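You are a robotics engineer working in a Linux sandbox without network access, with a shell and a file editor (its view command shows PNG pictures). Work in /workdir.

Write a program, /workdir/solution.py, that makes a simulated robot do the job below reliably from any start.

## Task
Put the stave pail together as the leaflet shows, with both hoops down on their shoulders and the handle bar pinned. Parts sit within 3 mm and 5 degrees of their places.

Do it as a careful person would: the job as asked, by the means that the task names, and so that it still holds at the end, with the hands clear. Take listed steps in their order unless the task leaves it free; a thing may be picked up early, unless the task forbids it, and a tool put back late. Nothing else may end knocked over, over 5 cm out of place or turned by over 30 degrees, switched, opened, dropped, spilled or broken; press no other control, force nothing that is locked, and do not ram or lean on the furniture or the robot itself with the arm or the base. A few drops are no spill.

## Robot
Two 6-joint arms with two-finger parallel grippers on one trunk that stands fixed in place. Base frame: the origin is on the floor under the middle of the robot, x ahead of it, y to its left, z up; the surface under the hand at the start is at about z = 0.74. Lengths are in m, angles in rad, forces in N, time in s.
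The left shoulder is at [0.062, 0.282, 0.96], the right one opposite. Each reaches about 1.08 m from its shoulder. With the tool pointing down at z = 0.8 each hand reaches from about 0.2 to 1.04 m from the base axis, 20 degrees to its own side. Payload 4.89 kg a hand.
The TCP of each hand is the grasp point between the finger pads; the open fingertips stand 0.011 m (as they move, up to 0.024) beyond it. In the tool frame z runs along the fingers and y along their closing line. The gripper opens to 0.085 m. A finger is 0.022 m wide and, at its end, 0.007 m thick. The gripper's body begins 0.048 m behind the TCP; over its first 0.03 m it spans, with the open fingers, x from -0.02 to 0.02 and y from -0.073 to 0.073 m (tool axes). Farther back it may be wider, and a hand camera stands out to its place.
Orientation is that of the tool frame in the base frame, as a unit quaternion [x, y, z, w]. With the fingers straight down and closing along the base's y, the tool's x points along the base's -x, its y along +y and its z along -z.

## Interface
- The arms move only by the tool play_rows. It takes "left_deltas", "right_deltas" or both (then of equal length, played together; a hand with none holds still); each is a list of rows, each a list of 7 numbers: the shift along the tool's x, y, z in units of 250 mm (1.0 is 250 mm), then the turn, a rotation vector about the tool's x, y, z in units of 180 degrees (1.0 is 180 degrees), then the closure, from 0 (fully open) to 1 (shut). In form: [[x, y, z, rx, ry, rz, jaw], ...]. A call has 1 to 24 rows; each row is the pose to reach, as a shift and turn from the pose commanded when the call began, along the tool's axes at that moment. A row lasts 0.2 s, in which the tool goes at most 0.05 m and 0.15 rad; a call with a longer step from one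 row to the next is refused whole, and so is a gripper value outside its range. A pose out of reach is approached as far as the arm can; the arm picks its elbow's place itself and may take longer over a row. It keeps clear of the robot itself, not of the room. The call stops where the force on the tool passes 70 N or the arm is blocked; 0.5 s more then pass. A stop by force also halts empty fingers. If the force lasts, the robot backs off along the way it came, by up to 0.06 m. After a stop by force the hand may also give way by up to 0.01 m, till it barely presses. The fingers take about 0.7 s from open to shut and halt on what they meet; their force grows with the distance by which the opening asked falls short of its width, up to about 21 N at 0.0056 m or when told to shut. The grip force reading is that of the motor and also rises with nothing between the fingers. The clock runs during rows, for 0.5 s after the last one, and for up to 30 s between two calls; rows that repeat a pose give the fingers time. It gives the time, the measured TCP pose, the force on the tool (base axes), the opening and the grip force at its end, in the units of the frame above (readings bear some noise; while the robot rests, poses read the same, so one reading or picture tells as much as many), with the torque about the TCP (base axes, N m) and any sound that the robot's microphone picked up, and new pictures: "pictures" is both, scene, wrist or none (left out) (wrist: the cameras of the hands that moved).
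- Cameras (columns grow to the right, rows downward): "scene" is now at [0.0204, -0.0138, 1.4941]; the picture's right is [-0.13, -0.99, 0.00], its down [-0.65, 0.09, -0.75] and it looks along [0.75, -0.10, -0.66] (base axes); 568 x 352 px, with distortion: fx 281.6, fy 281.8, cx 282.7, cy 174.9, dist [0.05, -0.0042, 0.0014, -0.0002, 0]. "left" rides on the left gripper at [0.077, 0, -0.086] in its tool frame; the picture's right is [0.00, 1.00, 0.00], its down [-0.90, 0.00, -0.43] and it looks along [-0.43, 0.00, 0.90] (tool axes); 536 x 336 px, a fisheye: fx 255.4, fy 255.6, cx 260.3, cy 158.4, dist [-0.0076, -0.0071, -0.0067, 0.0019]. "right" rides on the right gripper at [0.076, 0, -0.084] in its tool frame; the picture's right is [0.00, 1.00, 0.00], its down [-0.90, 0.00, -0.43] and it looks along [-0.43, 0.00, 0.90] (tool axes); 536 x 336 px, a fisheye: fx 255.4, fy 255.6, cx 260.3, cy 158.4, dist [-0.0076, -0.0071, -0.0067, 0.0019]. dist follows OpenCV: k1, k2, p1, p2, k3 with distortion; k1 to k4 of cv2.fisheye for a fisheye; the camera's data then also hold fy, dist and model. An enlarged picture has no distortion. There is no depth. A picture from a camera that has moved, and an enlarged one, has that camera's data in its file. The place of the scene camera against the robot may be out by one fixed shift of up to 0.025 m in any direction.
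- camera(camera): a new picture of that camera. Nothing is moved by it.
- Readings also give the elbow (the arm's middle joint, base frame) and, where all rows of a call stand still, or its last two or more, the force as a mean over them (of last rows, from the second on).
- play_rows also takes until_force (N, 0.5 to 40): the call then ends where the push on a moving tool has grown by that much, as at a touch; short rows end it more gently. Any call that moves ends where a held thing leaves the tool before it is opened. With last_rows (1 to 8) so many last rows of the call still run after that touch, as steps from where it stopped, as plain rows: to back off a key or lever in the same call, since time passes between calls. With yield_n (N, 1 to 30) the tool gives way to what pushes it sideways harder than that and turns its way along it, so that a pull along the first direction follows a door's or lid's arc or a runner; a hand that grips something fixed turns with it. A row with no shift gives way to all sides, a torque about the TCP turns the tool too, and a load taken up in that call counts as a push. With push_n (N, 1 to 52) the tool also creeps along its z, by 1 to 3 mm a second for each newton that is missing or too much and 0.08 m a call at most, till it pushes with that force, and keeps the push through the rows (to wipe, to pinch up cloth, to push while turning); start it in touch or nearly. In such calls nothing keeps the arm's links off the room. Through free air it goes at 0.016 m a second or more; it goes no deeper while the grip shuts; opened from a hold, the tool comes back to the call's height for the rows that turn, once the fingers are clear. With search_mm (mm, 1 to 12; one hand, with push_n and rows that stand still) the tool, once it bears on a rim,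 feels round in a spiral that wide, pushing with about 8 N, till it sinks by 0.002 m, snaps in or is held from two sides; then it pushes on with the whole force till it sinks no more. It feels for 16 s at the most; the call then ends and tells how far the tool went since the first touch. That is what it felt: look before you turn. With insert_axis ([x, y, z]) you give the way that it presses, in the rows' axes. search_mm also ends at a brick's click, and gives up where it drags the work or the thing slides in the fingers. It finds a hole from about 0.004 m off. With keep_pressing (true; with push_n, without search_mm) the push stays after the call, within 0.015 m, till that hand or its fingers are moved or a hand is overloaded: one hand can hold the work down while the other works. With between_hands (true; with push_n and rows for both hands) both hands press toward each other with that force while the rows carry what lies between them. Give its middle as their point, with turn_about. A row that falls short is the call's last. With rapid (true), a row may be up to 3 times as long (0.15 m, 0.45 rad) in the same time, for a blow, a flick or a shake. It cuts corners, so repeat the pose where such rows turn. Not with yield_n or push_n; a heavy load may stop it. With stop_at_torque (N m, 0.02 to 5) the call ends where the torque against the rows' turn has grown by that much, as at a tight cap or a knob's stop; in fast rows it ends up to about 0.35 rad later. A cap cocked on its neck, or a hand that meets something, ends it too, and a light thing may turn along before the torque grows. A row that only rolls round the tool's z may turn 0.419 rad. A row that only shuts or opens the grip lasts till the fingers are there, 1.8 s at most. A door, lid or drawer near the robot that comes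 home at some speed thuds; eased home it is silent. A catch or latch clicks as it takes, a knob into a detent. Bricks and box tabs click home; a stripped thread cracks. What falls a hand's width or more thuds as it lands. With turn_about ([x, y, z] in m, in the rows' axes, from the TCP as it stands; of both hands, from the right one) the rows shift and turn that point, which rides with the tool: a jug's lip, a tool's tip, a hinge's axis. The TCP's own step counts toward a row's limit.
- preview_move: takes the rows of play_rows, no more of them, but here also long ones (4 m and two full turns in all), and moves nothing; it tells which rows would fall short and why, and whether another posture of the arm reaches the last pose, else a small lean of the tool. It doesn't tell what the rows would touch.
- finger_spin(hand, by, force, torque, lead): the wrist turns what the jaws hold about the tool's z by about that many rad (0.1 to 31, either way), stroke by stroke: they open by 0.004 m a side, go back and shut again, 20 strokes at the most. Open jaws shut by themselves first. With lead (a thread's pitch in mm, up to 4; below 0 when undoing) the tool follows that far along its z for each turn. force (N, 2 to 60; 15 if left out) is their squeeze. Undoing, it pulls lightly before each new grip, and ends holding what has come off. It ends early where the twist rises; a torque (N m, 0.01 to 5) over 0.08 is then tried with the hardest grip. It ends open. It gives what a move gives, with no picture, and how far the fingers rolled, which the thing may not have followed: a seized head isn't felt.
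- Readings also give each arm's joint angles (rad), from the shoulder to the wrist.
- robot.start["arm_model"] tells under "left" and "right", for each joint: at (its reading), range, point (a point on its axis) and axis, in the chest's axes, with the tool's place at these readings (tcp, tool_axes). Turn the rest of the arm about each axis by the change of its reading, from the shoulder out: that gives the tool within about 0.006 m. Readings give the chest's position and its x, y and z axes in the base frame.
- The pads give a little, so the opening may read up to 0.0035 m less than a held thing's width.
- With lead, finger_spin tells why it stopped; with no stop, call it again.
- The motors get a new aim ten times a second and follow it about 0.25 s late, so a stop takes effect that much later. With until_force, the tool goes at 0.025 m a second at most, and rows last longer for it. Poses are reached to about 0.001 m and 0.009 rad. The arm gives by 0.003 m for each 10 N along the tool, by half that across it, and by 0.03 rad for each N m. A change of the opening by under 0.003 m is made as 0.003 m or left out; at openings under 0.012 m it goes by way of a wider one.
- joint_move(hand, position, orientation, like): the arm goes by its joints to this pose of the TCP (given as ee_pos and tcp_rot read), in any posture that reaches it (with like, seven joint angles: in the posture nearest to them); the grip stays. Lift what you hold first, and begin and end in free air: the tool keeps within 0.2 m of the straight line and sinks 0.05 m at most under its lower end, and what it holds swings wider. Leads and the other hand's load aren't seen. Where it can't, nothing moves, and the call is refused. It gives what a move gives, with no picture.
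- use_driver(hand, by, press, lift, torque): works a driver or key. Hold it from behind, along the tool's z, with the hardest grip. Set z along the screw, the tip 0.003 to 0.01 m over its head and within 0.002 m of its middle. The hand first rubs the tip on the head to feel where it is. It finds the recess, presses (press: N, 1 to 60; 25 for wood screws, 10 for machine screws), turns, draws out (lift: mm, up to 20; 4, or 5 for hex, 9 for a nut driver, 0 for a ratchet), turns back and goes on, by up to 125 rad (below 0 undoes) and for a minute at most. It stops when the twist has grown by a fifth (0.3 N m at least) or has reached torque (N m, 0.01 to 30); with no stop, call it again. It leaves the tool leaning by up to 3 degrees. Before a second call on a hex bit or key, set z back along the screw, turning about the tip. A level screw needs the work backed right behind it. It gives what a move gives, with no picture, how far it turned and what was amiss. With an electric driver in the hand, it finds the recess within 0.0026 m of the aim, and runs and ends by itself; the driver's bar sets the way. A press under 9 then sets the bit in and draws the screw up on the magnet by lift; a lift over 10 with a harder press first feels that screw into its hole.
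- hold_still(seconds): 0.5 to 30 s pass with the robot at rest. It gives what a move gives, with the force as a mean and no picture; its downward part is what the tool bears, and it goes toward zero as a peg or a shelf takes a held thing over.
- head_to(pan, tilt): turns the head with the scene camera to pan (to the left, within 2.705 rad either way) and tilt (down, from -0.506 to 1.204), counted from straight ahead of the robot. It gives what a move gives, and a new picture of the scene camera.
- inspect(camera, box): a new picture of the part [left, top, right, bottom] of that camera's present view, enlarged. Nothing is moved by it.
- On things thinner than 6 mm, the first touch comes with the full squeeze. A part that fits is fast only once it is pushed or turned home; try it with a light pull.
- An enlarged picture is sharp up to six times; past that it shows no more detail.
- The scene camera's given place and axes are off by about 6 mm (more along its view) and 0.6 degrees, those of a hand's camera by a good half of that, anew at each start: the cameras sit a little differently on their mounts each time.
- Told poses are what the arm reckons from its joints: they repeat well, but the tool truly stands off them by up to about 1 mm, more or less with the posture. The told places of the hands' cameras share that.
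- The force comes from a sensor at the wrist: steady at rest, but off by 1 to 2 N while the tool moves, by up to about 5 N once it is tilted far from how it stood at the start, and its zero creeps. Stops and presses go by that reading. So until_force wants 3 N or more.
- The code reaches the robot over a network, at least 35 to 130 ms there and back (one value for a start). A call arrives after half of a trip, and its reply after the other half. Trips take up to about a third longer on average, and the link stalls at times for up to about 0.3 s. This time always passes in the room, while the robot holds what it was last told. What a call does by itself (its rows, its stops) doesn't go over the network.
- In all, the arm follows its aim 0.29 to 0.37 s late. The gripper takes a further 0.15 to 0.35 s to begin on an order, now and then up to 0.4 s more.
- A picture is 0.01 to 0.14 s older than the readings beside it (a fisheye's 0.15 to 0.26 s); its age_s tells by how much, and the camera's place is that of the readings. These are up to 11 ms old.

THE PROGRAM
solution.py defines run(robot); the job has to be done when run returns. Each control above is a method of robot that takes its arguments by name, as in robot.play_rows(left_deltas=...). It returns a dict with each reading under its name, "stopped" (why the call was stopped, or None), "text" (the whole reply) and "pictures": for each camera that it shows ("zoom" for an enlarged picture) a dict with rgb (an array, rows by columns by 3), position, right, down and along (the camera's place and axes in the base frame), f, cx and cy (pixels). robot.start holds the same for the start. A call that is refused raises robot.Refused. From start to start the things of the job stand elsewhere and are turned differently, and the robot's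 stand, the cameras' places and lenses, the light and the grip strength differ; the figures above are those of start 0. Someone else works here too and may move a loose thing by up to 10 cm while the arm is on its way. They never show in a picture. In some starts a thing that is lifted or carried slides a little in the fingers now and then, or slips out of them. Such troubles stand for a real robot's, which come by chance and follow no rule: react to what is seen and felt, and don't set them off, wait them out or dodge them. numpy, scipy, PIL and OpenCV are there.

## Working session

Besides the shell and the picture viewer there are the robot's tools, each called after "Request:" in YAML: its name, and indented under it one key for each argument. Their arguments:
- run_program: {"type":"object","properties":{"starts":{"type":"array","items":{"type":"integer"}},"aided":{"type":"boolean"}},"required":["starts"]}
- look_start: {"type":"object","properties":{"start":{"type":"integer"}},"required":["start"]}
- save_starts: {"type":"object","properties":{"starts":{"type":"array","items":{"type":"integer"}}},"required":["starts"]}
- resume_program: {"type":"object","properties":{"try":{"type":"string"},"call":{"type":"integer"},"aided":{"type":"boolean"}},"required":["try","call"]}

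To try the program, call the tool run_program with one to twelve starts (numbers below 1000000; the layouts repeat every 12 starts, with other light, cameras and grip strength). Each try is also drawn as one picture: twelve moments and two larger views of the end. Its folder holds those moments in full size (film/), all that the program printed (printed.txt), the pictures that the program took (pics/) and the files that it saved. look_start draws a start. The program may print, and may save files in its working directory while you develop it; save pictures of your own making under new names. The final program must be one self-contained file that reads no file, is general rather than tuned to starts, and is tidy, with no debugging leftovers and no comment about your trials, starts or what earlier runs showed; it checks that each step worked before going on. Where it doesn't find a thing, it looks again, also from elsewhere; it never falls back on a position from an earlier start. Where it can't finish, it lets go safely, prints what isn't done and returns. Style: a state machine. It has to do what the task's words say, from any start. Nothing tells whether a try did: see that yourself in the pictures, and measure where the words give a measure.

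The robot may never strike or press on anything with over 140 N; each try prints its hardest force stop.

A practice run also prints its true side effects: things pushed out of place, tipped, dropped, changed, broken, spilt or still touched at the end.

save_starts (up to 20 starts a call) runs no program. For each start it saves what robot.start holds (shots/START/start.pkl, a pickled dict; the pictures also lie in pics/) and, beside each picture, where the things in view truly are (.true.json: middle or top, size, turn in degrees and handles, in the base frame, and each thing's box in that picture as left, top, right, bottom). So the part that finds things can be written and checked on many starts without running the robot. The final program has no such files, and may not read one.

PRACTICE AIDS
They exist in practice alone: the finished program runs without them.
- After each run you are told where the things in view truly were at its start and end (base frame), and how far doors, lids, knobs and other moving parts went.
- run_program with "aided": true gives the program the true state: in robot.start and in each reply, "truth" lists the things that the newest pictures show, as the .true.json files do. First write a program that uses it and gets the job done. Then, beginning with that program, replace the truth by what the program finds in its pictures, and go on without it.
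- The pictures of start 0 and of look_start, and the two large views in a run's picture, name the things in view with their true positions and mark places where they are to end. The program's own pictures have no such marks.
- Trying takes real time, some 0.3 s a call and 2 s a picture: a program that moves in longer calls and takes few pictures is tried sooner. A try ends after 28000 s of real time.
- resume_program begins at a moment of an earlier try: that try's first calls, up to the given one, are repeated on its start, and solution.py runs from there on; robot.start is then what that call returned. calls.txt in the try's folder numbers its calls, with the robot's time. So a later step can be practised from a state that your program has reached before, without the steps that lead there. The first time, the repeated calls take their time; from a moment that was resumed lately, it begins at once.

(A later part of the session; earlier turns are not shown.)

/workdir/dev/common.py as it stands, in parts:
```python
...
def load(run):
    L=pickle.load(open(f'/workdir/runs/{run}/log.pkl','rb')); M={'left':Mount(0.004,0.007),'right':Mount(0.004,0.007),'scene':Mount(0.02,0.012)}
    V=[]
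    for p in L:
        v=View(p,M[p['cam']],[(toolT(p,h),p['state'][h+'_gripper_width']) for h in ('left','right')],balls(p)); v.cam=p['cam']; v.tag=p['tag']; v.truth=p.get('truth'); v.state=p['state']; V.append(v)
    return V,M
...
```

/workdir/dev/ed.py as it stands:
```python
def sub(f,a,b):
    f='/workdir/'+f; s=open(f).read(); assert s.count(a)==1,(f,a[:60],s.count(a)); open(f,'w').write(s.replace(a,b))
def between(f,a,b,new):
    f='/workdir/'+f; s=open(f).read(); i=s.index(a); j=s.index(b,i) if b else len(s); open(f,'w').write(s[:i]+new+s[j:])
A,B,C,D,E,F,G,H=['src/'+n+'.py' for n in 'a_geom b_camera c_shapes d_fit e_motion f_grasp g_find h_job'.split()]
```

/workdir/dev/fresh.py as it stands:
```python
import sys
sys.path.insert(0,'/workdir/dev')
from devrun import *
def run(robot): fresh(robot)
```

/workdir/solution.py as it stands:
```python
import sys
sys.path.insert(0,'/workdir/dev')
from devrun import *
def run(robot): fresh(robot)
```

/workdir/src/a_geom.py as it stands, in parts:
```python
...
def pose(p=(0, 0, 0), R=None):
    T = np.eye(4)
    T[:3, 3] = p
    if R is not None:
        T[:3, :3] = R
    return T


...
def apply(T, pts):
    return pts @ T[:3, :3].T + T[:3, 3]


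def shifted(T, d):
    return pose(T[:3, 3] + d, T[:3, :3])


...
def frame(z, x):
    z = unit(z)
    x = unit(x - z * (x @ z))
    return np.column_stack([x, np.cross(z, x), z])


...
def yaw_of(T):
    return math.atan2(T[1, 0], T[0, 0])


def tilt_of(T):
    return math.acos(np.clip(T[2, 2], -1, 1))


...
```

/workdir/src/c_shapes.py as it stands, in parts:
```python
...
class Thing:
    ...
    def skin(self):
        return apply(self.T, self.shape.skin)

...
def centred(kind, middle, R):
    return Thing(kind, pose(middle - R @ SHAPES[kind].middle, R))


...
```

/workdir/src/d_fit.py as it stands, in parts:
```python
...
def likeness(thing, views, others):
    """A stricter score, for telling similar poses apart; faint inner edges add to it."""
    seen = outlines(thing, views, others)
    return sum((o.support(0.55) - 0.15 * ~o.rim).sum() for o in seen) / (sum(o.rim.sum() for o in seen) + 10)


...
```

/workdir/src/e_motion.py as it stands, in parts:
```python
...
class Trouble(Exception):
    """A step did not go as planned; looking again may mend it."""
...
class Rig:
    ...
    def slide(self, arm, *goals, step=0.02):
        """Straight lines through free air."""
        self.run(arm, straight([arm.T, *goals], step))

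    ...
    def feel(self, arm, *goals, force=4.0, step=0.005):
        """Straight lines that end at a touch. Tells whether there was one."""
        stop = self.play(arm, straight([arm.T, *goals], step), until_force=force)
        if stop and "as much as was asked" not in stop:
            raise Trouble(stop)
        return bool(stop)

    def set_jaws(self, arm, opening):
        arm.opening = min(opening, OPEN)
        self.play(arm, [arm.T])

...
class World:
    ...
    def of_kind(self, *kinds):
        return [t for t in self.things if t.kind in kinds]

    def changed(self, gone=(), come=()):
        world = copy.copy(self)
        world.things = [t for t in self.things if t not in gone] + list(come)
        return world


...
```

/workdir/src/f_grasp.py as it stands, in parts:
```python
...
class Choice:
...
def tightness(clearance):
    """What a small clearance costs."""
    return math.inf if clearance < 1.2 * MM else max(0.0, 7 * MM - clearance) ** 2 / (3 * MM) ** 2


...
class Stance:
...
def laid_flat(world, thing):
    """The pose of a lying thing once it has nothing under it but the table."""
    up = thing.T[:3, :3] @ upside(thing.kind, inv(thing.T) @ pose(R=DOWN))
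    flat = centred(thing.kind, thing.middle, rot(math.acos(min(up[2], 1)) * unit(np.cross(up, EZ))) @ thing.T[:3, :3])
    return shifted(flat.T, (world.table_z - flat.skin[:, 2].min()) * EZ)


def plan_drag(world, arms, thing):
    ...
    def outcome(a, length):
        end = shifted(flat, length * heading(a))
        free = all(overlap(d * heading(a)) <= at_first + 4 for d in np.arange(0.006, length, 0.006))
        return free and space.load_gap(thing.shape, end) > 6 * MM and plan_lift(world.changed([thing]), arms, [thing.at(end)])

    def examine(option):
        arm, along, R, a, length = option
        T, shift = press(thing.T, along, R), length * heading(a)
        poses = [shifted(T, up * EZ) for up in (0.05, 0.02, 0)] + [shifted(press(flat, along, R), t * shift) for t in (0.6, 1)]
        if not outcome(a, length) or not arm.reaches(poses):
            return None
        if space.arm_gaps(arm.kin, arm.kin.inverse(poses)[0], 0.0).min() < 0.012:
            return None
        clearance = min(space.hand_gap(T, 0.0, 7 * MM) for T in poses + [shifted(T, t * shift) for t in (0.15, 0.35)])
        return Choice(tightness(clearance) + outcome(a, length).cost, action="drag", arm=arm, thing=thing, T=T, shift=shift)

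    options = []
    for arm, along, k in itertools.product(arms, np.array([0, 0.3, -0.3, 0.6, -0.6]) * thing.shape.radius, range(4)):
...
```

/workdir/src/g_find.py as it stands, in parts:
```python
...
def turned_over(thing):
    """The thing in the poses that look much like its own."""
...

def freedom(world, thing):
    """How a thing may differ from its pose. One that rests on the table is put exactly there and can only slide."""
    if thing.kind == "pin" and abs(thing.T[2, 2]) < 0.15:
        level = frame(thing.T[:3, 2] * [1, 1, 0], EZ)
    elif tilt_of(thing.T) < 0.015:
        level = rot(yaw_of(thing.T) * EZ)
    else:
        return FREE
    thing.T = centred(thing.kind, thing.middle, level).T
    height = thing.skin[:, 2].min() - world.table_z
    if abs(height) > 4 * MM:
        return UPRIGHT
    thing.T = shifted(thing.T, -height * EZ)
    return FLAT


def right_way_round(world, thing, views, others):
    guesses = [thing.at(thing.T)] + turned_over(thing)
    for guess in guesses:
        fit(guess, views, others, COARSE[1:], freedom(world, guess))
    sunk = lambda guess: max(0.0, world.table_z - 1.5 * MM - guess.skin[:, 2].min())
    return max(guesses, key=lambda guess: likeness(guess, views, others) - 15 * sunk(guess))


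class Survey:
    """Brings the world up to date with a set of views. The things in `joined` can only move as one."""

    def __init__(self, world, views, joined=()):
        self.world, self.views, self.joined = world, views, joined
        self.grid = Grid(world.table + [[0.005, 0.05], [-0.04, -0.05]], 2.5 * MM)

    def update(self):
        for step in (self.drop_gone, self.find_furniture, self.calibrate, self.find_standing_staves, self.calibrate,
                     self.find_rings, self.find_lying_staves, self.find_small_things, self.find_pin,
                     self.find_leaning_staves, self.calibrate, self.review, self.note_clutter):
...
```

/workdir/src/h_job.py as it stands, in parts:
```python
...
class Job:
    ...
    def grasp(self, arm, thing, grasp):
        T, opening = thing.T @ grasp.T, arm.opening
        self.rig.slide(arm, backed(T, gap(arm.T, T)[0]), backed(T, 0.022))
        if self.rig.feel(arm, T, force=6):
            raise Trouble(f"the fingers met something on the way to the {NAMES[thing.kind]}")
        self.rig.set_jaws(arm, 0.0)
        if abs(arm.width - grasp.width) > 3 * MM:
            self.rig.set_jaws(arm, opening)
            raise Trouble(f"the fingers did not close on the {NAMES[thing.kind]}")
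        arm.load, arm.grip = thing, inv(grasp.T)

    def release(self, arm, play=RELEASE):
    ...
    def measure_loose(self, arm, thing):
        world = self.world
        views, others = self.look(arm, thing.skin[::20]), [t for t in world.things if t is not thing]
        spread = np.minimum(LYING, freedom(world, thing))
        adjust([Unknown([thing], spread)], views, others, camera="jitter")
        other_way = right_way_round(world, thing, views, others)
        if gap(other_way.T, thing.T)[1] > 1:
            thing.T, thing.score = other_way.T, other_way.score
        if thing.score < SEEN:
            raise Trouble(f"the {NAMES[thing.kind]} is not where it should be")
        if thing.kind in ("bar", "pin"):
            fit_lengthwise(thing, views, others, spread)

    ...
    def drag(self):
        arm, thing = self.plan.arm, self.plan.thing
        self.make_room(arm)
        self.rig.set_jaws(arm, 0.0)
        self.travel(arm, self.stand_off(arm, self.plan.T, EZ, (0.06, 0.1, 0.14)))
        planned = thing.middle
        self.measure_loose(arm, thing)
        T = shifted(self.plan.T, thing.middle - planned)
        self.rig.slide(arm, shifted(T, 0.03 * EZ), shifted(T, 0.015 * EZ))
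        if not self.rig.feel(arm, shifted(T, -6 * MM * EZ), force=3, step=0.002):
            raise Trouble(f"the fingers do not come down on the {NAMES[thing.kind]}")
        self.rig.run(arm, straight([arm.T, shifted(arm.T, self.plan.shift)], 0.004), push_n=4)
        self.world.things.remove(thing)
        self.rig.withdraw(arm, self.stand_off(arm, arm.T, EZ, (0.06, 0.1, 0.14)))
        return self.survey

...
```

View /workdir/v/a.png

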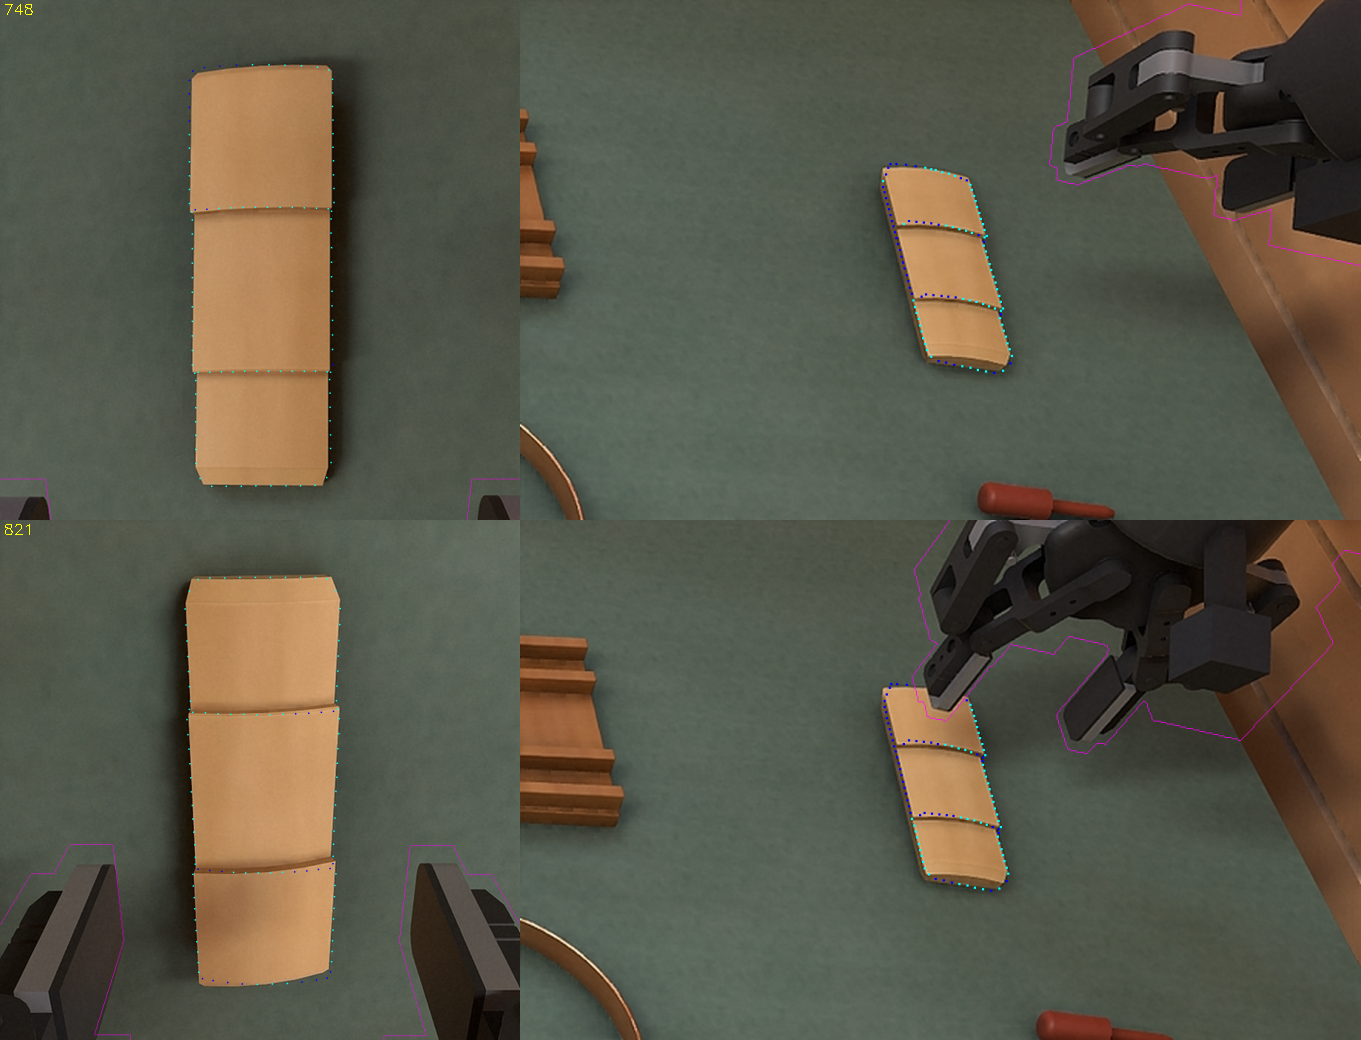

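```bash
cd /workdir; grep -n "" runs/032_start42/log.txt | cut -c1-230 | sed -n 1,100p; ls runs/032_start42/adj_00* runs/032_start42/adj_03*
```

```text
1:[0] t=0 cpu=0 survey 
2:   found {'bottom': [0.74], 'wide': [0.68], 'narrow': [0.61], 'short': [0.87, 0.84, 0.82, 0.87, 0.84, 0.77, 0.84, 0.78, 0.52, 0.83], 'long': [0.89, 0.88], 'bar': [0.73], 'pin': [0.76], 'rack': [0.66, 0.68], 'block': [0.77], 'lea
3:   OFF [('short', [0.812, 0.032, 0.747], 93, 9)]
4:[65] t=117 cpu=35 clear_site 
5:[65] t=117 cpu=43 pick left short [0.857 0.052 0.8  ] final=True cost=0.0 along=[ 0.  0. -1.] closing=[0. 1. 0.] z=117 open=30 park=True
6:   adj 70 3 views short [-0.6  0.2 -0.  -0.   0.  -2.2] s=0.86 v=285
7:   closed 73 10.5 [ 0.4 -0.6  0.6]
8:   adj 77 3 views short [ 0.2  0.  -0.2  0.7 -0.9 -4.1] s=0.88 v=212
9:[77] t=139 cpu=43 park 
10:   stop 81 stopped in row 7 (left hand): touch; the commanded pose now lies on the row's line, as far l [ 0.7 -0.1  0.6] [0.7122 0.4925 0.8577]
11:   adj 85 2 views short [-0.4  0.7 -0.  -0.  -0.  -2.4] s=0.84 v=207
12:[85] t=153 cpu=44 clear_site 
13:[85] t=153 cpu=56 drag left short [0.809 0.032 0.755] shift=[ 14.5 -37.3   0. ] cost=5.8
14:   closed 87 0.0 [ 0.  -0.4  0. ]
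15:   adj 91 3 views short [ 0.2 -0.5 -0.4  1.4  0.8  2.6] s=0.41 v=195
16:!! TROUBLE [93] drag: the fingers do not come down on the short stave [0.0, 85.3]
17:   OFF [('short', [0.812, 0.032, 0.747], 94, 5)]
18:[93] t=179 cpu=57 recover 
19:[94] t=183 cpu=57 survey 
20:   found {'bottom': [0.76], 'wide': [0.73], 'narrow': [0.65], 'short': [0.85, 0.82, 0.81, 0.87, 0.84, 0.76, 0.8, 0.74, 0.54, 0.66], 'long': [0.87, 0.84], 'bar': [0.81], 'pin': [0.82], 'rack': [0.69, 0.7], 'block': [0.72], 'leaf
21:[158] t=300 cpu=88 clear_site 
22:[158] t=300 cpu=97 drag right short [0.811 0.032 0.748] shift=[39.2 -8.   0. ] cost=4.7
23:   closed 160 0.0 [ 0.1  0.2 -0.4]
24:   adj 164 3 views short [ 1.6 -0.1 -0.  -0.9 -1.2 -7.6] s=0.77 v=136
25:   stop 166 stopped in row 12 (right hand): touch; the commanded pose now lies on the row's line, as f r [-0.5 -0.3  1.2] [0.8127 0.032  0.779 ]
26:[168] t=327 cpu=97 survey 
27:   found {'bottom': [0.76], 'wide': [0.7], 'narrow': [0.65], 'short': [0.86, 0.83, 0.83, 0.87, 0.83, 0.79, 0.79, 0.72, 0.85, 0.88], 'long': [0.88, 0.87], 'bar': [0.81], 'pin': [0.82], 'rack': [0.68, 0.69], 'block': [0.73], 'lea
28:[233] t=447 cpu=129 clear_site 
29:[233] t=447 cpu=134 pick right short [0.782 0.056 0.749] final=False cost=0.8 along=[ 0. -1.  0.] closing=[-1. -0. -0.] z=20 open=54 park=True
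30:   adj 238 3 views short [ 0.4 -0.3 -0.5 11.  -9.5  1.3] s=0.84 v=262
31:   closed 241 40.9 [ 0.4  0.3 -0.1]
32:   adj 245 3 views short [ 0.1 -0.  -0.   6.3  0.2  1.3] s=0.83 v=232
33:[245] t=467 cpu=134 park 
34:   stop 249 stopped in row 7 (right hand): touch; the commanded pose now lies on the row's line, as fa r [0.7 0.  0.5] [ 0.78   -0.4984  0.7689]
35:   adj 253 2 views short [ 1.2  0.8  0.5  0.8 -7.7 -0.4] s=0.90 v=213
36:[253] t=482 cpu=135 clear_site 
37:[253] t=482 cpu=136 drag left long [0.797 0.141 0.757] shift=[ 38.6 -10.4   0. ] cost=0.7
38:   closed 255 0.0 [-0.4 -0.9  0.1]
39:   adj 259 3 views long [-0.6 -0.1 -0.2 10.6  3.3  2. ] s=0.89 v=380
40:   stop 261 stopped in row 12 (left hand): touch; the commanded pose now lies on the row's line, as fa l [-0.4 -0.4  0.4] [0.7968 0.1407 0.7895]
41:[263] t=502 cpu=136 survey 
42:   found {'bottom': [0.75], 'wide': [0.73], 'narrow': [0.64], 'short': [0.86, 0.82, 0.83, 0.87, 0.84, 0.76, 0.81, 0.79, 0.55, 0.87], 'long': [0.88, 0.93], 'bar': [0.82], 'pin': [0.82], 'rack': [0.7, 0.67], 'block': [0.74], 'lea
43:   OFF [('short', [0.74, -0.494, 0.748], 90, 4)]
44:[328] t=622 cpu=169 clear_site 
45:[328] t=622 cpu=174 pick left short [0.839 0.026 0.747] final=False cost=0.8 along=[0.   0.97 0.26] closing=[-1. -0. -0.] z=49 open=60 park=True
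46:   adj 333 3 views short [-1.1 -0.6 -0.1  5.2 10.1 -0.3] s=0.88 v=233
47:   closed 336 39.1 [ 0.8 -1.1 -0.6]
48:   adj 340 3 views short [ 0.3 -0.  -0.2 -3.6 -2.6  1.6] s=0.90 v=178
49:[340] t=642 cpu=175 park 
50:   stop 345 stopped in row 7 (left hand): touch; the commanded pose now lies on the row's line, as far l [-0.8 -1.4  1. ] [0.5813 0.5185 0.7673]
51:   adj 349 2 views short [  0.1   1.8  -1.  -10.8  13.5  -1.6] s=0.77 v=132
52:[349] t=658 cpu=175 clear_site 
53:[349] t=658 cpu=177 drag left short [ 0.761 -0.049  0.759] shift=[39.2  7.8  0. ] cost=0.5
54:   closed 351 0.0 [-0.8 -1.8  0.2]
55:   adj 355 3 views short [-0.8 -0.4 -0.2 -1.3  6.  -1.4] s=0.86 v=210
56:!! TROUBLE [357] drag: the fingers do not come down on the short stave [0.0, 84.9]
57:   OFF [('short', [0.761, -0.051, 0.748], 90, 10), ('short', [0.74, -0.494, 0.748], 90, 4)]
58:[357] t=673 cpu=177 recover 
59:[358] t=677 cpu=177 survey 
60:   found {'bottom': [0.74], 'wide': [0.74], 'narrow': [0.65], 'short': [0.83, 0.8, 0.81, 0.85, 0.84, 0.71, 0.79, 0.86, 0.56, 0.83], 'long': [0.86, 0.92], 'bar': [0.8], 'pin': [0.8], 'rack': [0.73, 0.71], 'block': [0.75], 'leafl
61:   OFF [('short', [0.74, -0.494, 0.748], 90, 4)]
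62:[423] t=798 cpu=212 clear_site 
63:[423] t=798 cpu=213 pick right pin [ 0.629 -0.083  0.747] final=True cost=0.2 along=[-0.91 -0.   -0.42] closing=[-0. -1. -0.] z=50 open=34 park=True
64:   adj 428 3 views pin [ 0.8  1.1  0.   0.  -0.  -1.7] s=0.91 v=203
65:   closed 431 13.9 [ 1.  -1.6 -0.4]
66:   adj 435 3 views pin [-0.3 -0.   0.1 -0.8 33.8  1.7] s=0.87 v=95
67:[435] t=815 cpu=214 park 
68:   stop 439 stopped in row 7 (right hand): touch; the commanded pose now lies on the row's line, as fa r [ 0.5 -1.3  0.2] [ 0.5924 -0.4716  0.7686]
69:   adj 443 2 views pin [ 2.   0.2  0.  -0.   0.  -4.7] s=0.54 v=119
70:[443] t=828 cpu=215 clear_site 
71:[443] t=828 cpu=215 choose 
72:[443] t=828 cpu=216 pick right long [ 0.616 -0.344  0.754] final=False cost=6.0 along=[ 0.    0.97 -0.26] closing=[-1. -0. -0.] z=76 open=60 park=False
73:   adj 447 2 views long [-0.1  1.  -0.6 -0.6  6.3  2.1] s=0.92 v=234
74:   closed 450 39.1 [ 0.8 -1.5  0.1]
75:   adj 453 2 views long [-0.6 -0.   0.2  0.7  0.6  0.5] s=0.87 v=156
76:[453] t=842 cpu=217 hand_over 
77:   adj 458 3 views long [ 0.1 -0.2  0.1 -1.7  0.5  3.6] s=0.86 v=220
78:   closed 461 10.5 [ 0.3 -0.1  0.2]
79:   adj 466 2 views long [-0.6  0.  -0.4  0.4  1.5 -0.1] s=0.86 v=182
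80:[466] t=863 cpu=218 carry 
81:   adj 470 3 views bottom [ 0.4  0.2 -0.   0.   0.   2.6] s=0.68 v=656
82:   adj 470 3 views long [-0.6  0.  -0.5 -0.5  0.4 -1.1] s=0.73 v=283 | bottom [ 0.5 -0.1 -0.  -0.   0.  -0. ] s=0.75 v=656
83:[471] t=868 cpu=218 set_stave slot 0
84:   stop 472 stopped in row 9 (left hand): touch; the commanded pose now lies on the row's line, as far l [-0.4 -0.8  1.7] [0.6466 0.1102 0.9194]
85:   down True [ 0.2  0.6  0.6  2.  -0.3  3. ]
86:[474] t=874 cpu=218 inspect 
87:   adj 477 3 views bottom [-0.   0.2 -0.  -0.   0.  -3.9] s=0.77 v=642
88:   adj 477 3 views long [ 0.2  0.1 -0.1 -0.2  0.7  1.5] s=0.75 v=339 | bottom [ 0. -0. -0. -0.  0.  0.] s=0.78 v=642
89:   stray {0: 0.4} min score (0.75, 339, '0') {}
90:   OFF [('short', [0.74, -0.494, 0.748], 90, 4)]
91:[477] t=874 cpu=218 choose 
92:[477] t=874 cpu=218 pick left long [0.805 0.135 0.748] final=False cost=6.4 along=[ 0. -1.  0.] closing=[-1. -0. -0.] z=22 open=61 park=False
93:   adj 482 3 views long [ -0.8   0.   -0.2 -12.   -4.3   0.1] s=0.91 v=358
94:   closed 485 40.9 [ 0.1 -0.4 -0.1]
95:   adj 489 3 views long [ 0.   0.1  0.1 -1.9  0.3 -2.6] s=0.88 v=312
96:[489] t=886 cpu=219 hand_over 
97:   adj 494 3 views long [ 0.2 -0.1 -0.  -0.9 -0.5 -0.5] s=0.86 v=240
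98:   closed 497 10.5 [ 2.9  1.9 -1. ]
99:   adj 503 3 views long [-1.6 -0.  -1.1  0.9  9.5 -7.1] s=0.84 v=287
100:[503] t=908 cpu=220 carry 
runs/032_start42/adj_0070.pkl
runs/032_start42/adj_0077.pkl
runs/032_start42/adj_0085.pkl
runs/032_start42/adj_0091.pkl
runs/032_start42/adj_0333.pkl
runs/032_start42/adj_0340.pkl
runs/032_start42/adj_0349.pkl
runs/032_start42/adj_0355.pkl
```

```bash
cd /workdir; cat dev/regall; cat dev/reg*.py | head -80; ls shots; python - <<'E'
import json,glob,collections
for s in range(12):
    f=glob.glob(f'/workdir/shots/{s}/pics/*scene.true.json')
    if not f: continue
    d=json.load(open(f[0])); th=d if isinstance(d,list) else d.get('things',d)
    print(s,collections.Counter((t['name'][:5],round(t['centre'][2],3),t.get('tilt')) for t in th if 'stave' in t['name'] and 'rack' not in t['name']))
E
```

```text
#!/bin/bash
cd /workdir/dev; export OMP_NUM_THREADS=1 OPENBLAS_NUM_THREADS=1
python reg.py 0 2 $1 > /tmp/e1.txt 2>&1 &  python reg.py 1 2 $1 > /tmp/e2.txt 2>&1; wait; cat /tmp/e1.txt /tmp/e2.txt | cut -c1-330
"""reg.py k n: first surveys of saved runs against the layout's truth"""
import sys; sys.path.insert(0,'/workdir/dev')
import devrun
from ev import *
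import glob,os
def cases():
    out=[('006',i,None) for i in range(12)]
    for d in sorted(glob.glob('/workdir/runs/*_start*')):
        f=sorted(glob.glob(d+'/survey_00*.pkl'))
        if f and int(f[0][-8:-4])<=62: out.append((os.path.basename(d),int(d.split('start')[1])%12,f[0]))
    return out
def get(c):
    if c[2]: return pickle.load(open(c[2],'rb'))[:2]
    V,M=load(f'006_start{c[1]}'); H=V[:-1]; w=World(); w.table=find_table(H,0.74); return w,H
if __name__=='__main__':
  for c in cases()[int(sys.argv[1])::int(sys.argv[2])]:
    if len(sys.argv)>3 and not any(a in c[0]+'_'+str(c[1])+'.' for a in sys.argv[3].split(',')): continue
    w,H=get(c); t0=time.time(); s=Survey(w,H); T=pickle.load(open(f'/workdir/dev/truth{c[1]}.pkl','rb')); notes=[]
    orig=s.admit
    def admit(finds,least=SEEN):
        for x in finds:
            if x.kind in STAVE_LENGTH and x.score>least and not clashes(x,w.things):
                e=min([np.linalg.norm(x.middle-t['centre']) for t in T if KIND[t['name']]==x.kind]); near=min([np.linalg.norm(x.middle-t['centre']) for t in T if 'stave' in t['name']])
                if near>0.06 or (e<0.01 and tilt_of(x.T)>0.1): notes.append(f'{"F" if near>0.06 else "T"}{x.kind[0]} s{x.score:.2f} p{share(core(x),nearest_views(x,H),PINE):.2f}')
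        orig(finds,least)
    s.admit=admit; s.update()
    print(c[0],end=' '); report(c[1],w); print('      ',sorted(set(notes)),'racks',[round(float(share(core(r),nearest_views(r,H),PINE)),2) for r in w.of_kind('rack')],'clutter',len(w.clutter),f'{time.time()-t0:.0f}s',flush=True)
from common import *
def regress(cases,key,dirs,reach=2.5e-3):
    """cases: (thing,views,others). key(edges)->family array rows; dirs(edges)->(n,k,3) local directions"""
    rows={}
    for t,views,oth in cases:
        for o in outlines(t,views,oth):
            c,rate,off,clear=o.search(reach); loc=rate@(inv(o.view.pose)@t.T)[:3,:3]
            J=np.einsum('nkj,nj->nk',dirs(o.edges),loc)*o.scale
            for f,j,y,w in zip(map(tuple,key(o.edges)),J,off*o.scale*1000,clear): rows.setdefault(f,[]).append(np.r_[j,y,w])
    for f in sorted(rows):
        R=np.array(rows[f]); J,y,w0=R[:,:-2],R[:,-2],R[:,-1]; d=np.zeros(J.shape[1])
        if len(R)<15: continue
        for b in (2,1,0.6,0.4,0.4):
            w=w0/(1+((y-J@d)/b)**2)**2; H=(J.T*w)@J+0.5*np.eye(len(d)); d=np.linalg.solve(H,(J.T*w)@y)
        print('  ',np.array(f),len(R),'d',d.round(2),'+-',np.sqrt(np.diag(np.linalg.inv(H))).round(2),'inl',(w.sum()/len(R)).round(2))
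if __name__=='__main__':
    K,MT=pickle.load(open('oracle10.pkl','rb')); V7,M7=load('007_start10')
    for c in M7: M7[c].T=MT[c]
    th=[Thing(k,T) for k,T in K]; Z=[v for v in V7 if 'full' not in v.tag]
    import devrun
    extra=[]
    for n in (14,17,22): extra+=pickle.load(open(f'../runs/011_start10/adj_{n:04d}.pkl','rb'))[1]
    for k in('wide','narrow','bottom'):
        t=[x for x in th if x.kind==k][0]; vs=[v for v in Z if v.tag==k]+(extra if k=='bottom' else [])
        print(k,adjust([Unknown([t],(0.002,0.002,0.0001,0.001,0.001,0.03))],vs,th,FINE,'jitter'))
        def key(e):
            r=np.hypot(e[:,0],e[:,1]); return np.column_stack([np.where(r>0.07,(r*1000).round(1),0),(e[:,2]*1000).round(1)])
        regress([(t,vs,th)],key,lambda e:np.stack([unit(e[:,:3]*[1,1,0]),0*e[:,:3]+EZ],1),3.5e-3)
0
1
10
11
2
3
4
5
6
7
8
9
0 Counter({('short', 0.8, 0): 7, ('short', 0.753, 90): 1, ('short', 0.809, 0): 1, ('long ', 0.746, 92): 1, ('short', 0.79, 43): 1, ('long ', 0.829, 0): 1})
1 Counter({('short', 0.8, 0): 10, ('long ', 0.829, 0): 1, ('long ', 0.761, 99): 1})
2 Counter({('short', 0.8, 0): 9, ('long ', 0.838, 0): 1, ('long ', 0.746, 92): 1, ('short', 0.809, 0): 1})
3 Counter({('short', 0.8, 0): 9, ('long ', 0.746, 92): 1, ('short', 0.747, 94): 1, ('long ', 0.776, 90): 1})
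4 Counter({('short', 0.8, 0): 9, ('long ', 0.755, 90): 1, ('long ', 0.75, 89): 1, ('short', 0.809, 0): 1})
5 Counter({('short', 0.8, 0): 9, ('long ', 0.747, 91): 1, ('short', 0.809, 0): 1, ('long ', 0.748, 90): 1})
6 Counter({('short', 0.8, 0): 7, ('long ', 0.753, 87): 1, ('short', 0.759, 90): 1, ('short', 0.756, 90): 1, ('long ', 0.757, 90): 1, ('short', 0.747, 93): 1})
7 Counter({('short', 0.8, 0): 7, ('short', 0.809, 0): 3, ('long ', 0.746, 92): 1, ('long ', 0.756, 90): 1})
8 Counter({('short', 0.8, 0): 8, ('short', 0.748, 90): 1, ('short', 0.809, 0): 1, ('long ', 0.829, 0): 1, ('long ', 0.746, 92): 1})
9 Counter({('short', 0.8, 0): 9, ('long ', 0.757, 84): 1, ('short', 0.809, 0): 1, ('long ', 0.754, 86): 1})
10 Counter({('short', 0.8, 0): 10, ('long ', 0.755, 86): 1, ('long ', 0.829, 0): 1})
11 Counter({('short', 0.8, 0): 10, ('long ', 0.753, 87): 1, ('long ', 0.746, 92): 1})
```

```bash
cd /workdir; cp -r src src_bak4; cat > /tmp/e.py <<'E'
import sys; sys.path.insert(0,'/workdir/dev')
from ed import *
sub(E,'''    def changed(self, gone''','''    def ground(self, point):
        """The height at which a stave would stand there."""
        in_rack = any(np.all(np.abs(apply(inv(rack.T), point)[:2]) < RACK[:2]) for rack in self.of_kind("rack"))
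        return self.table_z + RACK[2] * in_rack

    def changed(self, gone''')
between(G,'def freedom','class Survey','''def freedom(world, thing):
    """How a thing may differ from its pose. One that rests on the table is put exactly there and can only slide."""
    stave = thing.kind in STAVE_LENGTH
    if thing.kind == "pin" and abs(thing.T[2, 2]) < 0.15:
        level = frame(thing.T[:3, 2] * [1, 1, 0], EZ)
    elif stave and thing.T[2, 1] > math.cos(0.015):
        level = laid_flat(world, thing)[:3, :3]
    elif tilt_of(thing.T) < 0.015:
        level = rot(yaw_of(thing.T) * EZ)
    else:
        return FREE
    thing.T = centred(thing.kind, thing.middle, level).T
    height = thing.skin[:, 2].min() - (world.ground(thing.middle) if stave else world.table_z)
    if height > 4 * MM:
        return UPRIGHT
    thing.T = shifted(thing.T, -height * EZ)
    return FLAT


def right_way_round(world, thing, views, others):
    """The likeliest of the poses that look much alike; one that rests flat is likelier than one that doesn't."""
    guesses = [thing.at(thing.T)] + turned_over(thing)
    guesses += [g.at(laid_flat(world, g)) for g in guesses if g.kind in STAVE_LENGTH and g.T[2, 1] > 0.92]

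    def merit(guess):
        spread = freedom(world, guess)
        fit(guess, views, others, COARSE[1:], spread)
        sunk = max(0.0, world.table_z - 1.5 * MM - guess.skin[:, 2].min())
        return likeness(guess, views, others) - 15 * sunk + 0.05 * (spread == FLAT)

    return max(guesses, key=merit)


''')
sub(H,'''        if gap(other_way.T, thing.T)[1] > 1:
''','''        if gap(other_way.T, thing.T)[1] > 1 or freedom(world, other_way) == FLAT != freedom(world, thing):
''')
sub(H,'''        self.rig.set_jaws(arm, 0.0)
        if abs(arm.width - grasp.width) > 3 * MM:
            self.rig.set_jaws(arm, opening)
            raise Trouble(f"the fingers did not close on the {NAMES[thing.kind]}")
        arm.load, arm.grip = thing, inv(grasp.T)
''','''        self.rig.set_jaws(arm, grasp.width - 8 * MM if grasp.width > 0.025 else 0.0)
        if abs(arm.width - grasp.width) > 3 * MM:
            self.rig.set_jaws(arm, opening)
            raise Trouble(f"the fingers did not close on the {NAMES[thing.kind]}")
        arm.load, arm.grip, arm.opening = thing, inv(grasp.T), 0.0
''')
sub(F,'''        return Choice(tightness(clearance) + outcome(a, length).cost, action="drag", arm=arm, thing=thing, T=T, shift=shift)
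''','''        return Choice(tightness(clearance) + outcome(a, length).cost, action="drag", arm=arm, thing=thing, T=T,
                      lowest=min(T[2, 3], poses[-1][2, 3]) - 6 * MM, shift=shift)
''')
sub(H,'''        if not self.rig.feel(arm, shifted(T, -6 * MM * EZ), force=3, step=0.002):
''','''        if not self.rig.feel(arm, shifted(T, (self.plan.lowest - T[2, 3]) * EZ), force=3, step=0.002):
''')
E
python /tmp/e.py; cat dev/ev.py | head -40; (time dev/regall) 2>&1 | tail -80
```

```text
"""ev.py layouts: run the survey on the 006 data and compare with the truth"""
from common import *
from g_find import *
def true_axis(t):
    a=math.radians(t['yaw']+90); return a
def report(i,w,finds=None):
    T=pickle.load(open(f'/workdir/dev/truth{i}.pkl','rb')); used=set(); out=[]
    for t in T:
        k=KIND[t['name']]; c=np.array(t['centre']); c0=[x for x in w.things if x.kind==k]
        x=min(c0,key=lambda x:np.linalg.norm(x.middle-c)) if c0 else None
        if x is None or np.linalg.norm(x.middle-c)>0.012: out.append(f'MISS {k} {t["centre"]} tilt{t["tilt"]}'); continue
        used.add(x); e=np.linalg.norm(x.middle-c)*1000; flag=''
        if k in STAVE_LENGTH:
            dy=math.degrees(wrap(yaw_of(x.T)-math.radians(t['yaw']+180))); dt=math.degrees(tilt_of(x.T))-t['tilt']
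            if t['tilt']<3 and (abs(dy)>8 or abs(dt)>3): flag=f' YAW{dy:.0f} TILT{dt:.0f}'
            if t['tilt']>=3: flag=f' lying(dy{dy:.0f},dt{dt:.0f},up{x.T[2,1]:.2f})'
        if k=='bottom': flag=f' dy{math.degrees(wrap(yaw_of(x.T)-math.radians(t["yaw"]),FACET)):.1f}'
        if flag or e>1.8 or x.score<0.55: out.append(f'{k} e{e:.1f} s{x.score:.2f}{flag}')
    for x in w.things:
        if x not in used and (x.score<0.6 or x.kind in KIND.values()): out.append(f'{"FALSE " if x.kind in KIND.values() else ""}{x.kind} s{x.score:.2f}'+(f' {x.middle.round(3)}' if x.kind in KIND.values() else ''))
    print(i,len(w.things),'; '.join(out))
def errs(i,finds,H):
    T=pickle.load(open(f'/workdir/dev/truth{i}.pkl','rb'))
    for x in sorted(finds,key=lambda x:-x.score):
        e=min([np.linalg.norm(x.middle-t['centre']) for t in T if KIND[t['name']]==x.kind]+[1])
        v=nearest_views(x,H); print(f'     {x.kind} e{e*1000:.0f} s{x.score:.2f} m{getattr(x,"merit",0):.2f} wood{share(x,v,WOOD):.2f} pine{share(x,v,PINE):.2f} z{x.middle[2]:.3f}')
if __name__=='__main__':
  for i in map(int,sys.argv[1].split(',')):
    V,M=load(f'006_start{i}'); H=V[:-1]; t0=time.time(); ts=[]
    w=World(); w.table=find_table(H,0.74); s=Survey(w,H); F={}
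    for f in (s.find_furniture,s.calibrate,s.find_standing_staves,s.calibrate,s.find_rings,s.find_lying_staves,s.find_small_things,s.find_pin,s.find_leaning_staves,s.calibrate,s.review,s.note_clutter):
        F[f.__name__]=f(); ts.append(round(time.time()-t0,1))
    report(i,w); print('     clutter',len(w.clutter),w.clutter.min(0).round(2),w.clutter.max(0).round(2),round(time.time()-t0))
    if len(sys.argv)>2:
        print(ts)
        for k in sys.argv[2].split(','): errs(i,[v for n,v in F.items() if k in n][0],H)
    pickle.dump((w.table,[(t.kind,t.T) for t in w.things],{c:M[c].T for c in M},w.clutter),open(f'/workdir/dev/found{i}.pkl','wb'))
006 0 21 bottom e1.2 s0.79 dy-0.1; short e1.4 s0.81 lying(dy0,dt0,up0.90); long e0.6 s0.80 lying(dy-0,dt0,up-1.00); short e1.2 s0.70 lying(dy0,dt0,up0.68); short e2.0 s0.74; short e2.4 s0.73; wide e2.8 s0.75
       ['Tl s0.69 p0.99', 'Tl s0.71 p1.00', 'Ts s0.67 p0.99', 'Ts s0.70 p1.00', 'Ts s0.72 p1.00'] racks [0.21, 0.29] clutter 1752 35s
006 2 21 bottom e0.9 s0.76 dy0.9; long e1.2 s0.83 lying(dy-0,dt0,up-1.00)
       ['Tl s0.82 p1.00', 'Tl s0.83 p1.00'] racks [0.16, 0.21] clutter 1844 28s
006 4 21 bottom e0.9 s0.78 dy0.6; long e0.2 s0.77 lying(dy1,dt1,up0.87); long e0.8 s0.78 lying(dy-0,dt-1,up-1.00); narrow e2.7 s0.69
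       ['Tl s0.73 p1.00', 'Tl s0.78 p1.00', 'Tl s0.79 p1.00'] racks [0.4, 0.1] clutter 1392 27s
006 6 21 bottom e0.7 s0.80 dy-0.0; long e0.8 s0.89 lying(dy1,dt-1,up-1.00); short e0.9 s0.80 lying(dy-0,dt0,up0.52); short e2.5 s0.69 lying(dy-0,dt-1,up0.80); long e1.0 s0.80 lying(dy-0,dt-0,up0.73); short e2.9 s0.80 lying(dy0,dt2,up-0.90)
       ['Tl s0.76 p1.00', 'Tl s0.85 p1.00', 'Ts s0.60 p1.00', 'Ts s0.63 p0.99', 'Ts s0.67 p0.99', 'Ts s0.82 p1.00'] racks [0.18, 0.1] clutter 1741 36s
006 8 21 bottom e1.6 s0.77 dy0.7; short e1.3 s0.70 lying(dy0,dt-0,up1.00); short e1.8 s0.75; short e1.9 s0.77; short e2.2 s0.77; short e2.1 s0.75; long e2.1 s0.77 lying(dy-0,dt0,up-1.00); short e3.0 s0.81
       ['Tl s0.74 p1.00', 'Tl s0.80 p1.00', 'Ts s0.70 p1.00'] racks [0.27, 0.05] clutter 1851 29s
006 10 21 bottom e0.9 s0.80 dy0.2; long e0.9 s0.88 lying(dy-0,dt-1,up-1.00); short e2.4 s0.92
       ['Tl s0.82 p1.00', 'Tl s0.85 p1.00'] racks [0.08, 0.12] clutter 1721 29s
027_start14 2 21 bottom e0.4 s0.79 dy-0.0; long e1.2 s0.86 lying(dy-0,dt0,up-1.00); narrow e1.8 s0.68
       ['Tl s0.86 p1.00'] racks [0.14, 0.17] clutter 1965 30s
027_start20 8 21 bottom e0.7 s0.79 dy0.7; short e0.4 s0.71 lying(dy0,dt0,up1.00); long e0.5 s0.80 lying(dy-0,dt1,up-1.00)
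       ['Tl s0.81 p1.00', 'Ts s0.63 p1.00', 'Ts s0.67 p1.00'] racks [0.24, 0.1] clutter 1906 30s
030_start24 0 21 bottom e0.4 s0.80 dy0.2; short e5.2 s0.85 lying(dy-179,dt3,up-0.90); long e1.0 s0.80 lying(dy0,dt0,up-1.00); short e1.0 s0.69 lying(dy-0,dt0,up0.67)
       ['Tl s0.70 p1.00', 'Tl s0.78 p1.00', 'Ts s0.69 p1.00', 'Ts s0.72 p1.00', 'Ts s0.79 p1.00'] racks [0.13, 0.13] clutter 1826 36s
030_start28 4 21 bottom e0.6 s0.78 dy0.3; long e0.9 s0.75 lying(dy1,dt0,up0.86); long e1.5 s0.80 lying(dy-0,dt-1,up-1.00); narrow e2.2 s0.72
       ['Tl s0.54 p1.00', 'Tl s0.74 p1.00', 'Tl s0.78 p0.94', 'Tl s0.80 p0.94'] racks [0.52, 0.17] clutter 2128 30s
032_start37 1 21 bottom e0.7 s0.80 dy0.1; long e1.7 s0.75 lying(dy-0,dt-1,up0.99)
       ['Tl s0.74 p0.99'] racks [0.25, 0.45] clutter 1961 22s
032_start42 6 21 bottom e0.7 s0.80 dy-0.1; long e1.2 s0.91 lying(dy0,dt-1,up-1.00); short e0.5 s0.78 lying(dy-0,dt0,up0.52); short e0.8 s0.68 lying(dy0,dt-1,up0.84); long e0.3 s0.80 lying(dy-0,dt-0,up0.74); short e8.6 s0.64 lying(dy-178,dt-3,up0.98); narrow e1.8 s0.73
       ['Tl s0.55 p0.92', 'Tl s0.75 p1.00', 'Tl s0.88 p1.00', 'Ts s0.53 p1.00', 'Ts s0.58 p1.00', 'Ts s0.61 p1.00', 'Ts s0.74 p1.00'] racks [0.12, 0.18] clutter 1954 35s
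006 1 21 bottom e1.0 s0.79 dy0.0; long e1.0 s0.74 lying(dy-0,dt-0,up0.99)
       ['Tl s0.77 p0.99'] racks [0.14, 0.4] clutter 1234 28s
006 3 21 bottom e0.8 s0.78 dy-0.1; long e0.7 s0.88 lying(dy0,dt-0,up-1.00); short e1.8 s0.89 lying(dy1,dt-1,up-1.00); long e1.0 s0.72 lying(dy-1,dt-0,up1.00)
       ['Tl s0.69 p1.00', 'Tl s0.76 p1.00', 'Tl s0.88 p1.00', 'Ts s0.83 p1.00'] racks [0.13, 0.12] clutter 1745 33s
006 5 21 bottom e0.6 s0.80 dy0.0; long e0.4 s0.89 lying(dy-0,dt-0,up-1.00); long e1.1 s0.83 lying(dy-0,dt0,up1.00)
       ['Tl s0.63 p0.99', 'Tl s0.71 p0.99', 'Tl s0.80 p1.00', 'Tl s0.83 p0.99'] racks [0.34, 0.33] clutter 1692 29s
006 7 21 bottom e1.3 s0.79 dy-0.8; long e2.1 s0.91 lying(dy1,dt0,up-1.00); short e2.0 s0.80; long e2.0 s0.71 lying(dy-1,dt-0,up0.81); narrow e2.0 s0.76
       ['Tl s0.77 p0.77', 'Tl s0.88 p1.00'] racks [0.46, 0.6] clutter 1867 34s
006 9 21 bottom e0.7 s0.80 dy-0.2; long e1.3 s0.87 lying(dy-0,dt-1,up-0.99); short e2.1 s0.81; long e1.5 s0.83 lying(dy0,dt-1,up-1.00); narrow e2.0 s0.75
       ['Tl s0.66 p0.99', 'Tl s0.83 p1.00', 'Tl s0.85 p0.99'] racks [0.38, 0.55] clutter 1732 29s
006 11 21 bottom e0.4 s0.80 dy0.0; long e1.3 s0.89 lying(dy0,dt-1,up-1.00); long e1.5 s0.88 lying(dy-0,dt0,up-1.00)
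       ['Tl s0.85 p1.00', 'Tl s0.87 p0.98', 'Tl s0.87 p1.00'] racks [0.14, 0.26] clutter 1871 30s
027_start17 5 21 bottom e0.7 s0.77 dy0.0; short e2.3 s0.78; long e1.1 s0.88 lying(dy-0,dt-0,up-1.00); long e0.9 s0.81 lying(dy0,dt-0,up1.00)
       ['Tl s0.76 p0.99', 'Tl s0.81 p0.99', 'Tl s0.85 p0.98'] racks [0.49, 0.4] clutter 1885 30s
027_start22 10 21 bottom e0.6 s0.79 dy1.2; long e0.8 s0.89 lying(dy-0,dt-1,up-1.00)
       ['Tl s0.84 p1.00'] racks [0.56, 0.3] clutter 1850 35s
030_start25 1 21 bottom e1.2 s0.78 dy0.2; long e1.3 s0.77 lying(dy-0,dt-1,up0.99)
       ['Tl s0.72 p1.00'] racks [0.41, 0.24] clutter 1778 23s
030_start30 6 21 bottom e0.5 s0.78 dy-1.4; long e0.7 s0.88 lying(dy0,dt-1,up-1.00); short e0.7 s0.80 lying(dy-0,dt-0,up0.53); short e1.3 s0.68 lying(dy0,dt-1,up0.83); long e1.2 s0.80 lying(dy-0,dt-0,up0.73); short e1.9 s0.91; short e7.6 s0.64 lying(dy-178,dt-3,up0.99)
       ['Tl s0.76 p1.00', 'Tl s0.89 p1.00', 'Ts s0.53 p1.00', 'Ts s0.61 p1.00', 'Ts s0.63 p1.00', 'Ts s0.65 p1.00', 'Ts s0.75 p1.00'] racks [0.25, 0.16] clutter 1923 34s
032_start40 4 20 bottom e0.8 s0.81 dy0.4; short e1.3 s0.54; long e0.5 s0.78 lying(dy0,dt0,up0.87); short e2.3 s0.74; MISS long [0.804, 0.348, 0.75] tilt89; short e2.3 s0.72; wide e2.1 s0.79; leaflet s0.27
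       ['Tl s0.56 p0.98', 'Tl s0.70 p0.98'] racks [0.47, 0.74] clutter 2480 37s
032_start43 7 21 bottom e1.4 s0.78 dy0.2; long e1.5 s0.88 lying(dy1,dt0,up-1.00); long e2.4 s0.74 lying(dy-1,dt-0,up0.79); short e2.1 s0.76
       ['Tl s0.72 p0.69', 'Tl s0.88 p0.93'] racks [0.58, 0.7] clutter 1642 33s

real	6m15.575s
user	12m22.195s
sys	0m0.824s
```

```bash
cd /workdir; cp dev/fresh.py solution.py
```

```text
(no output)
```

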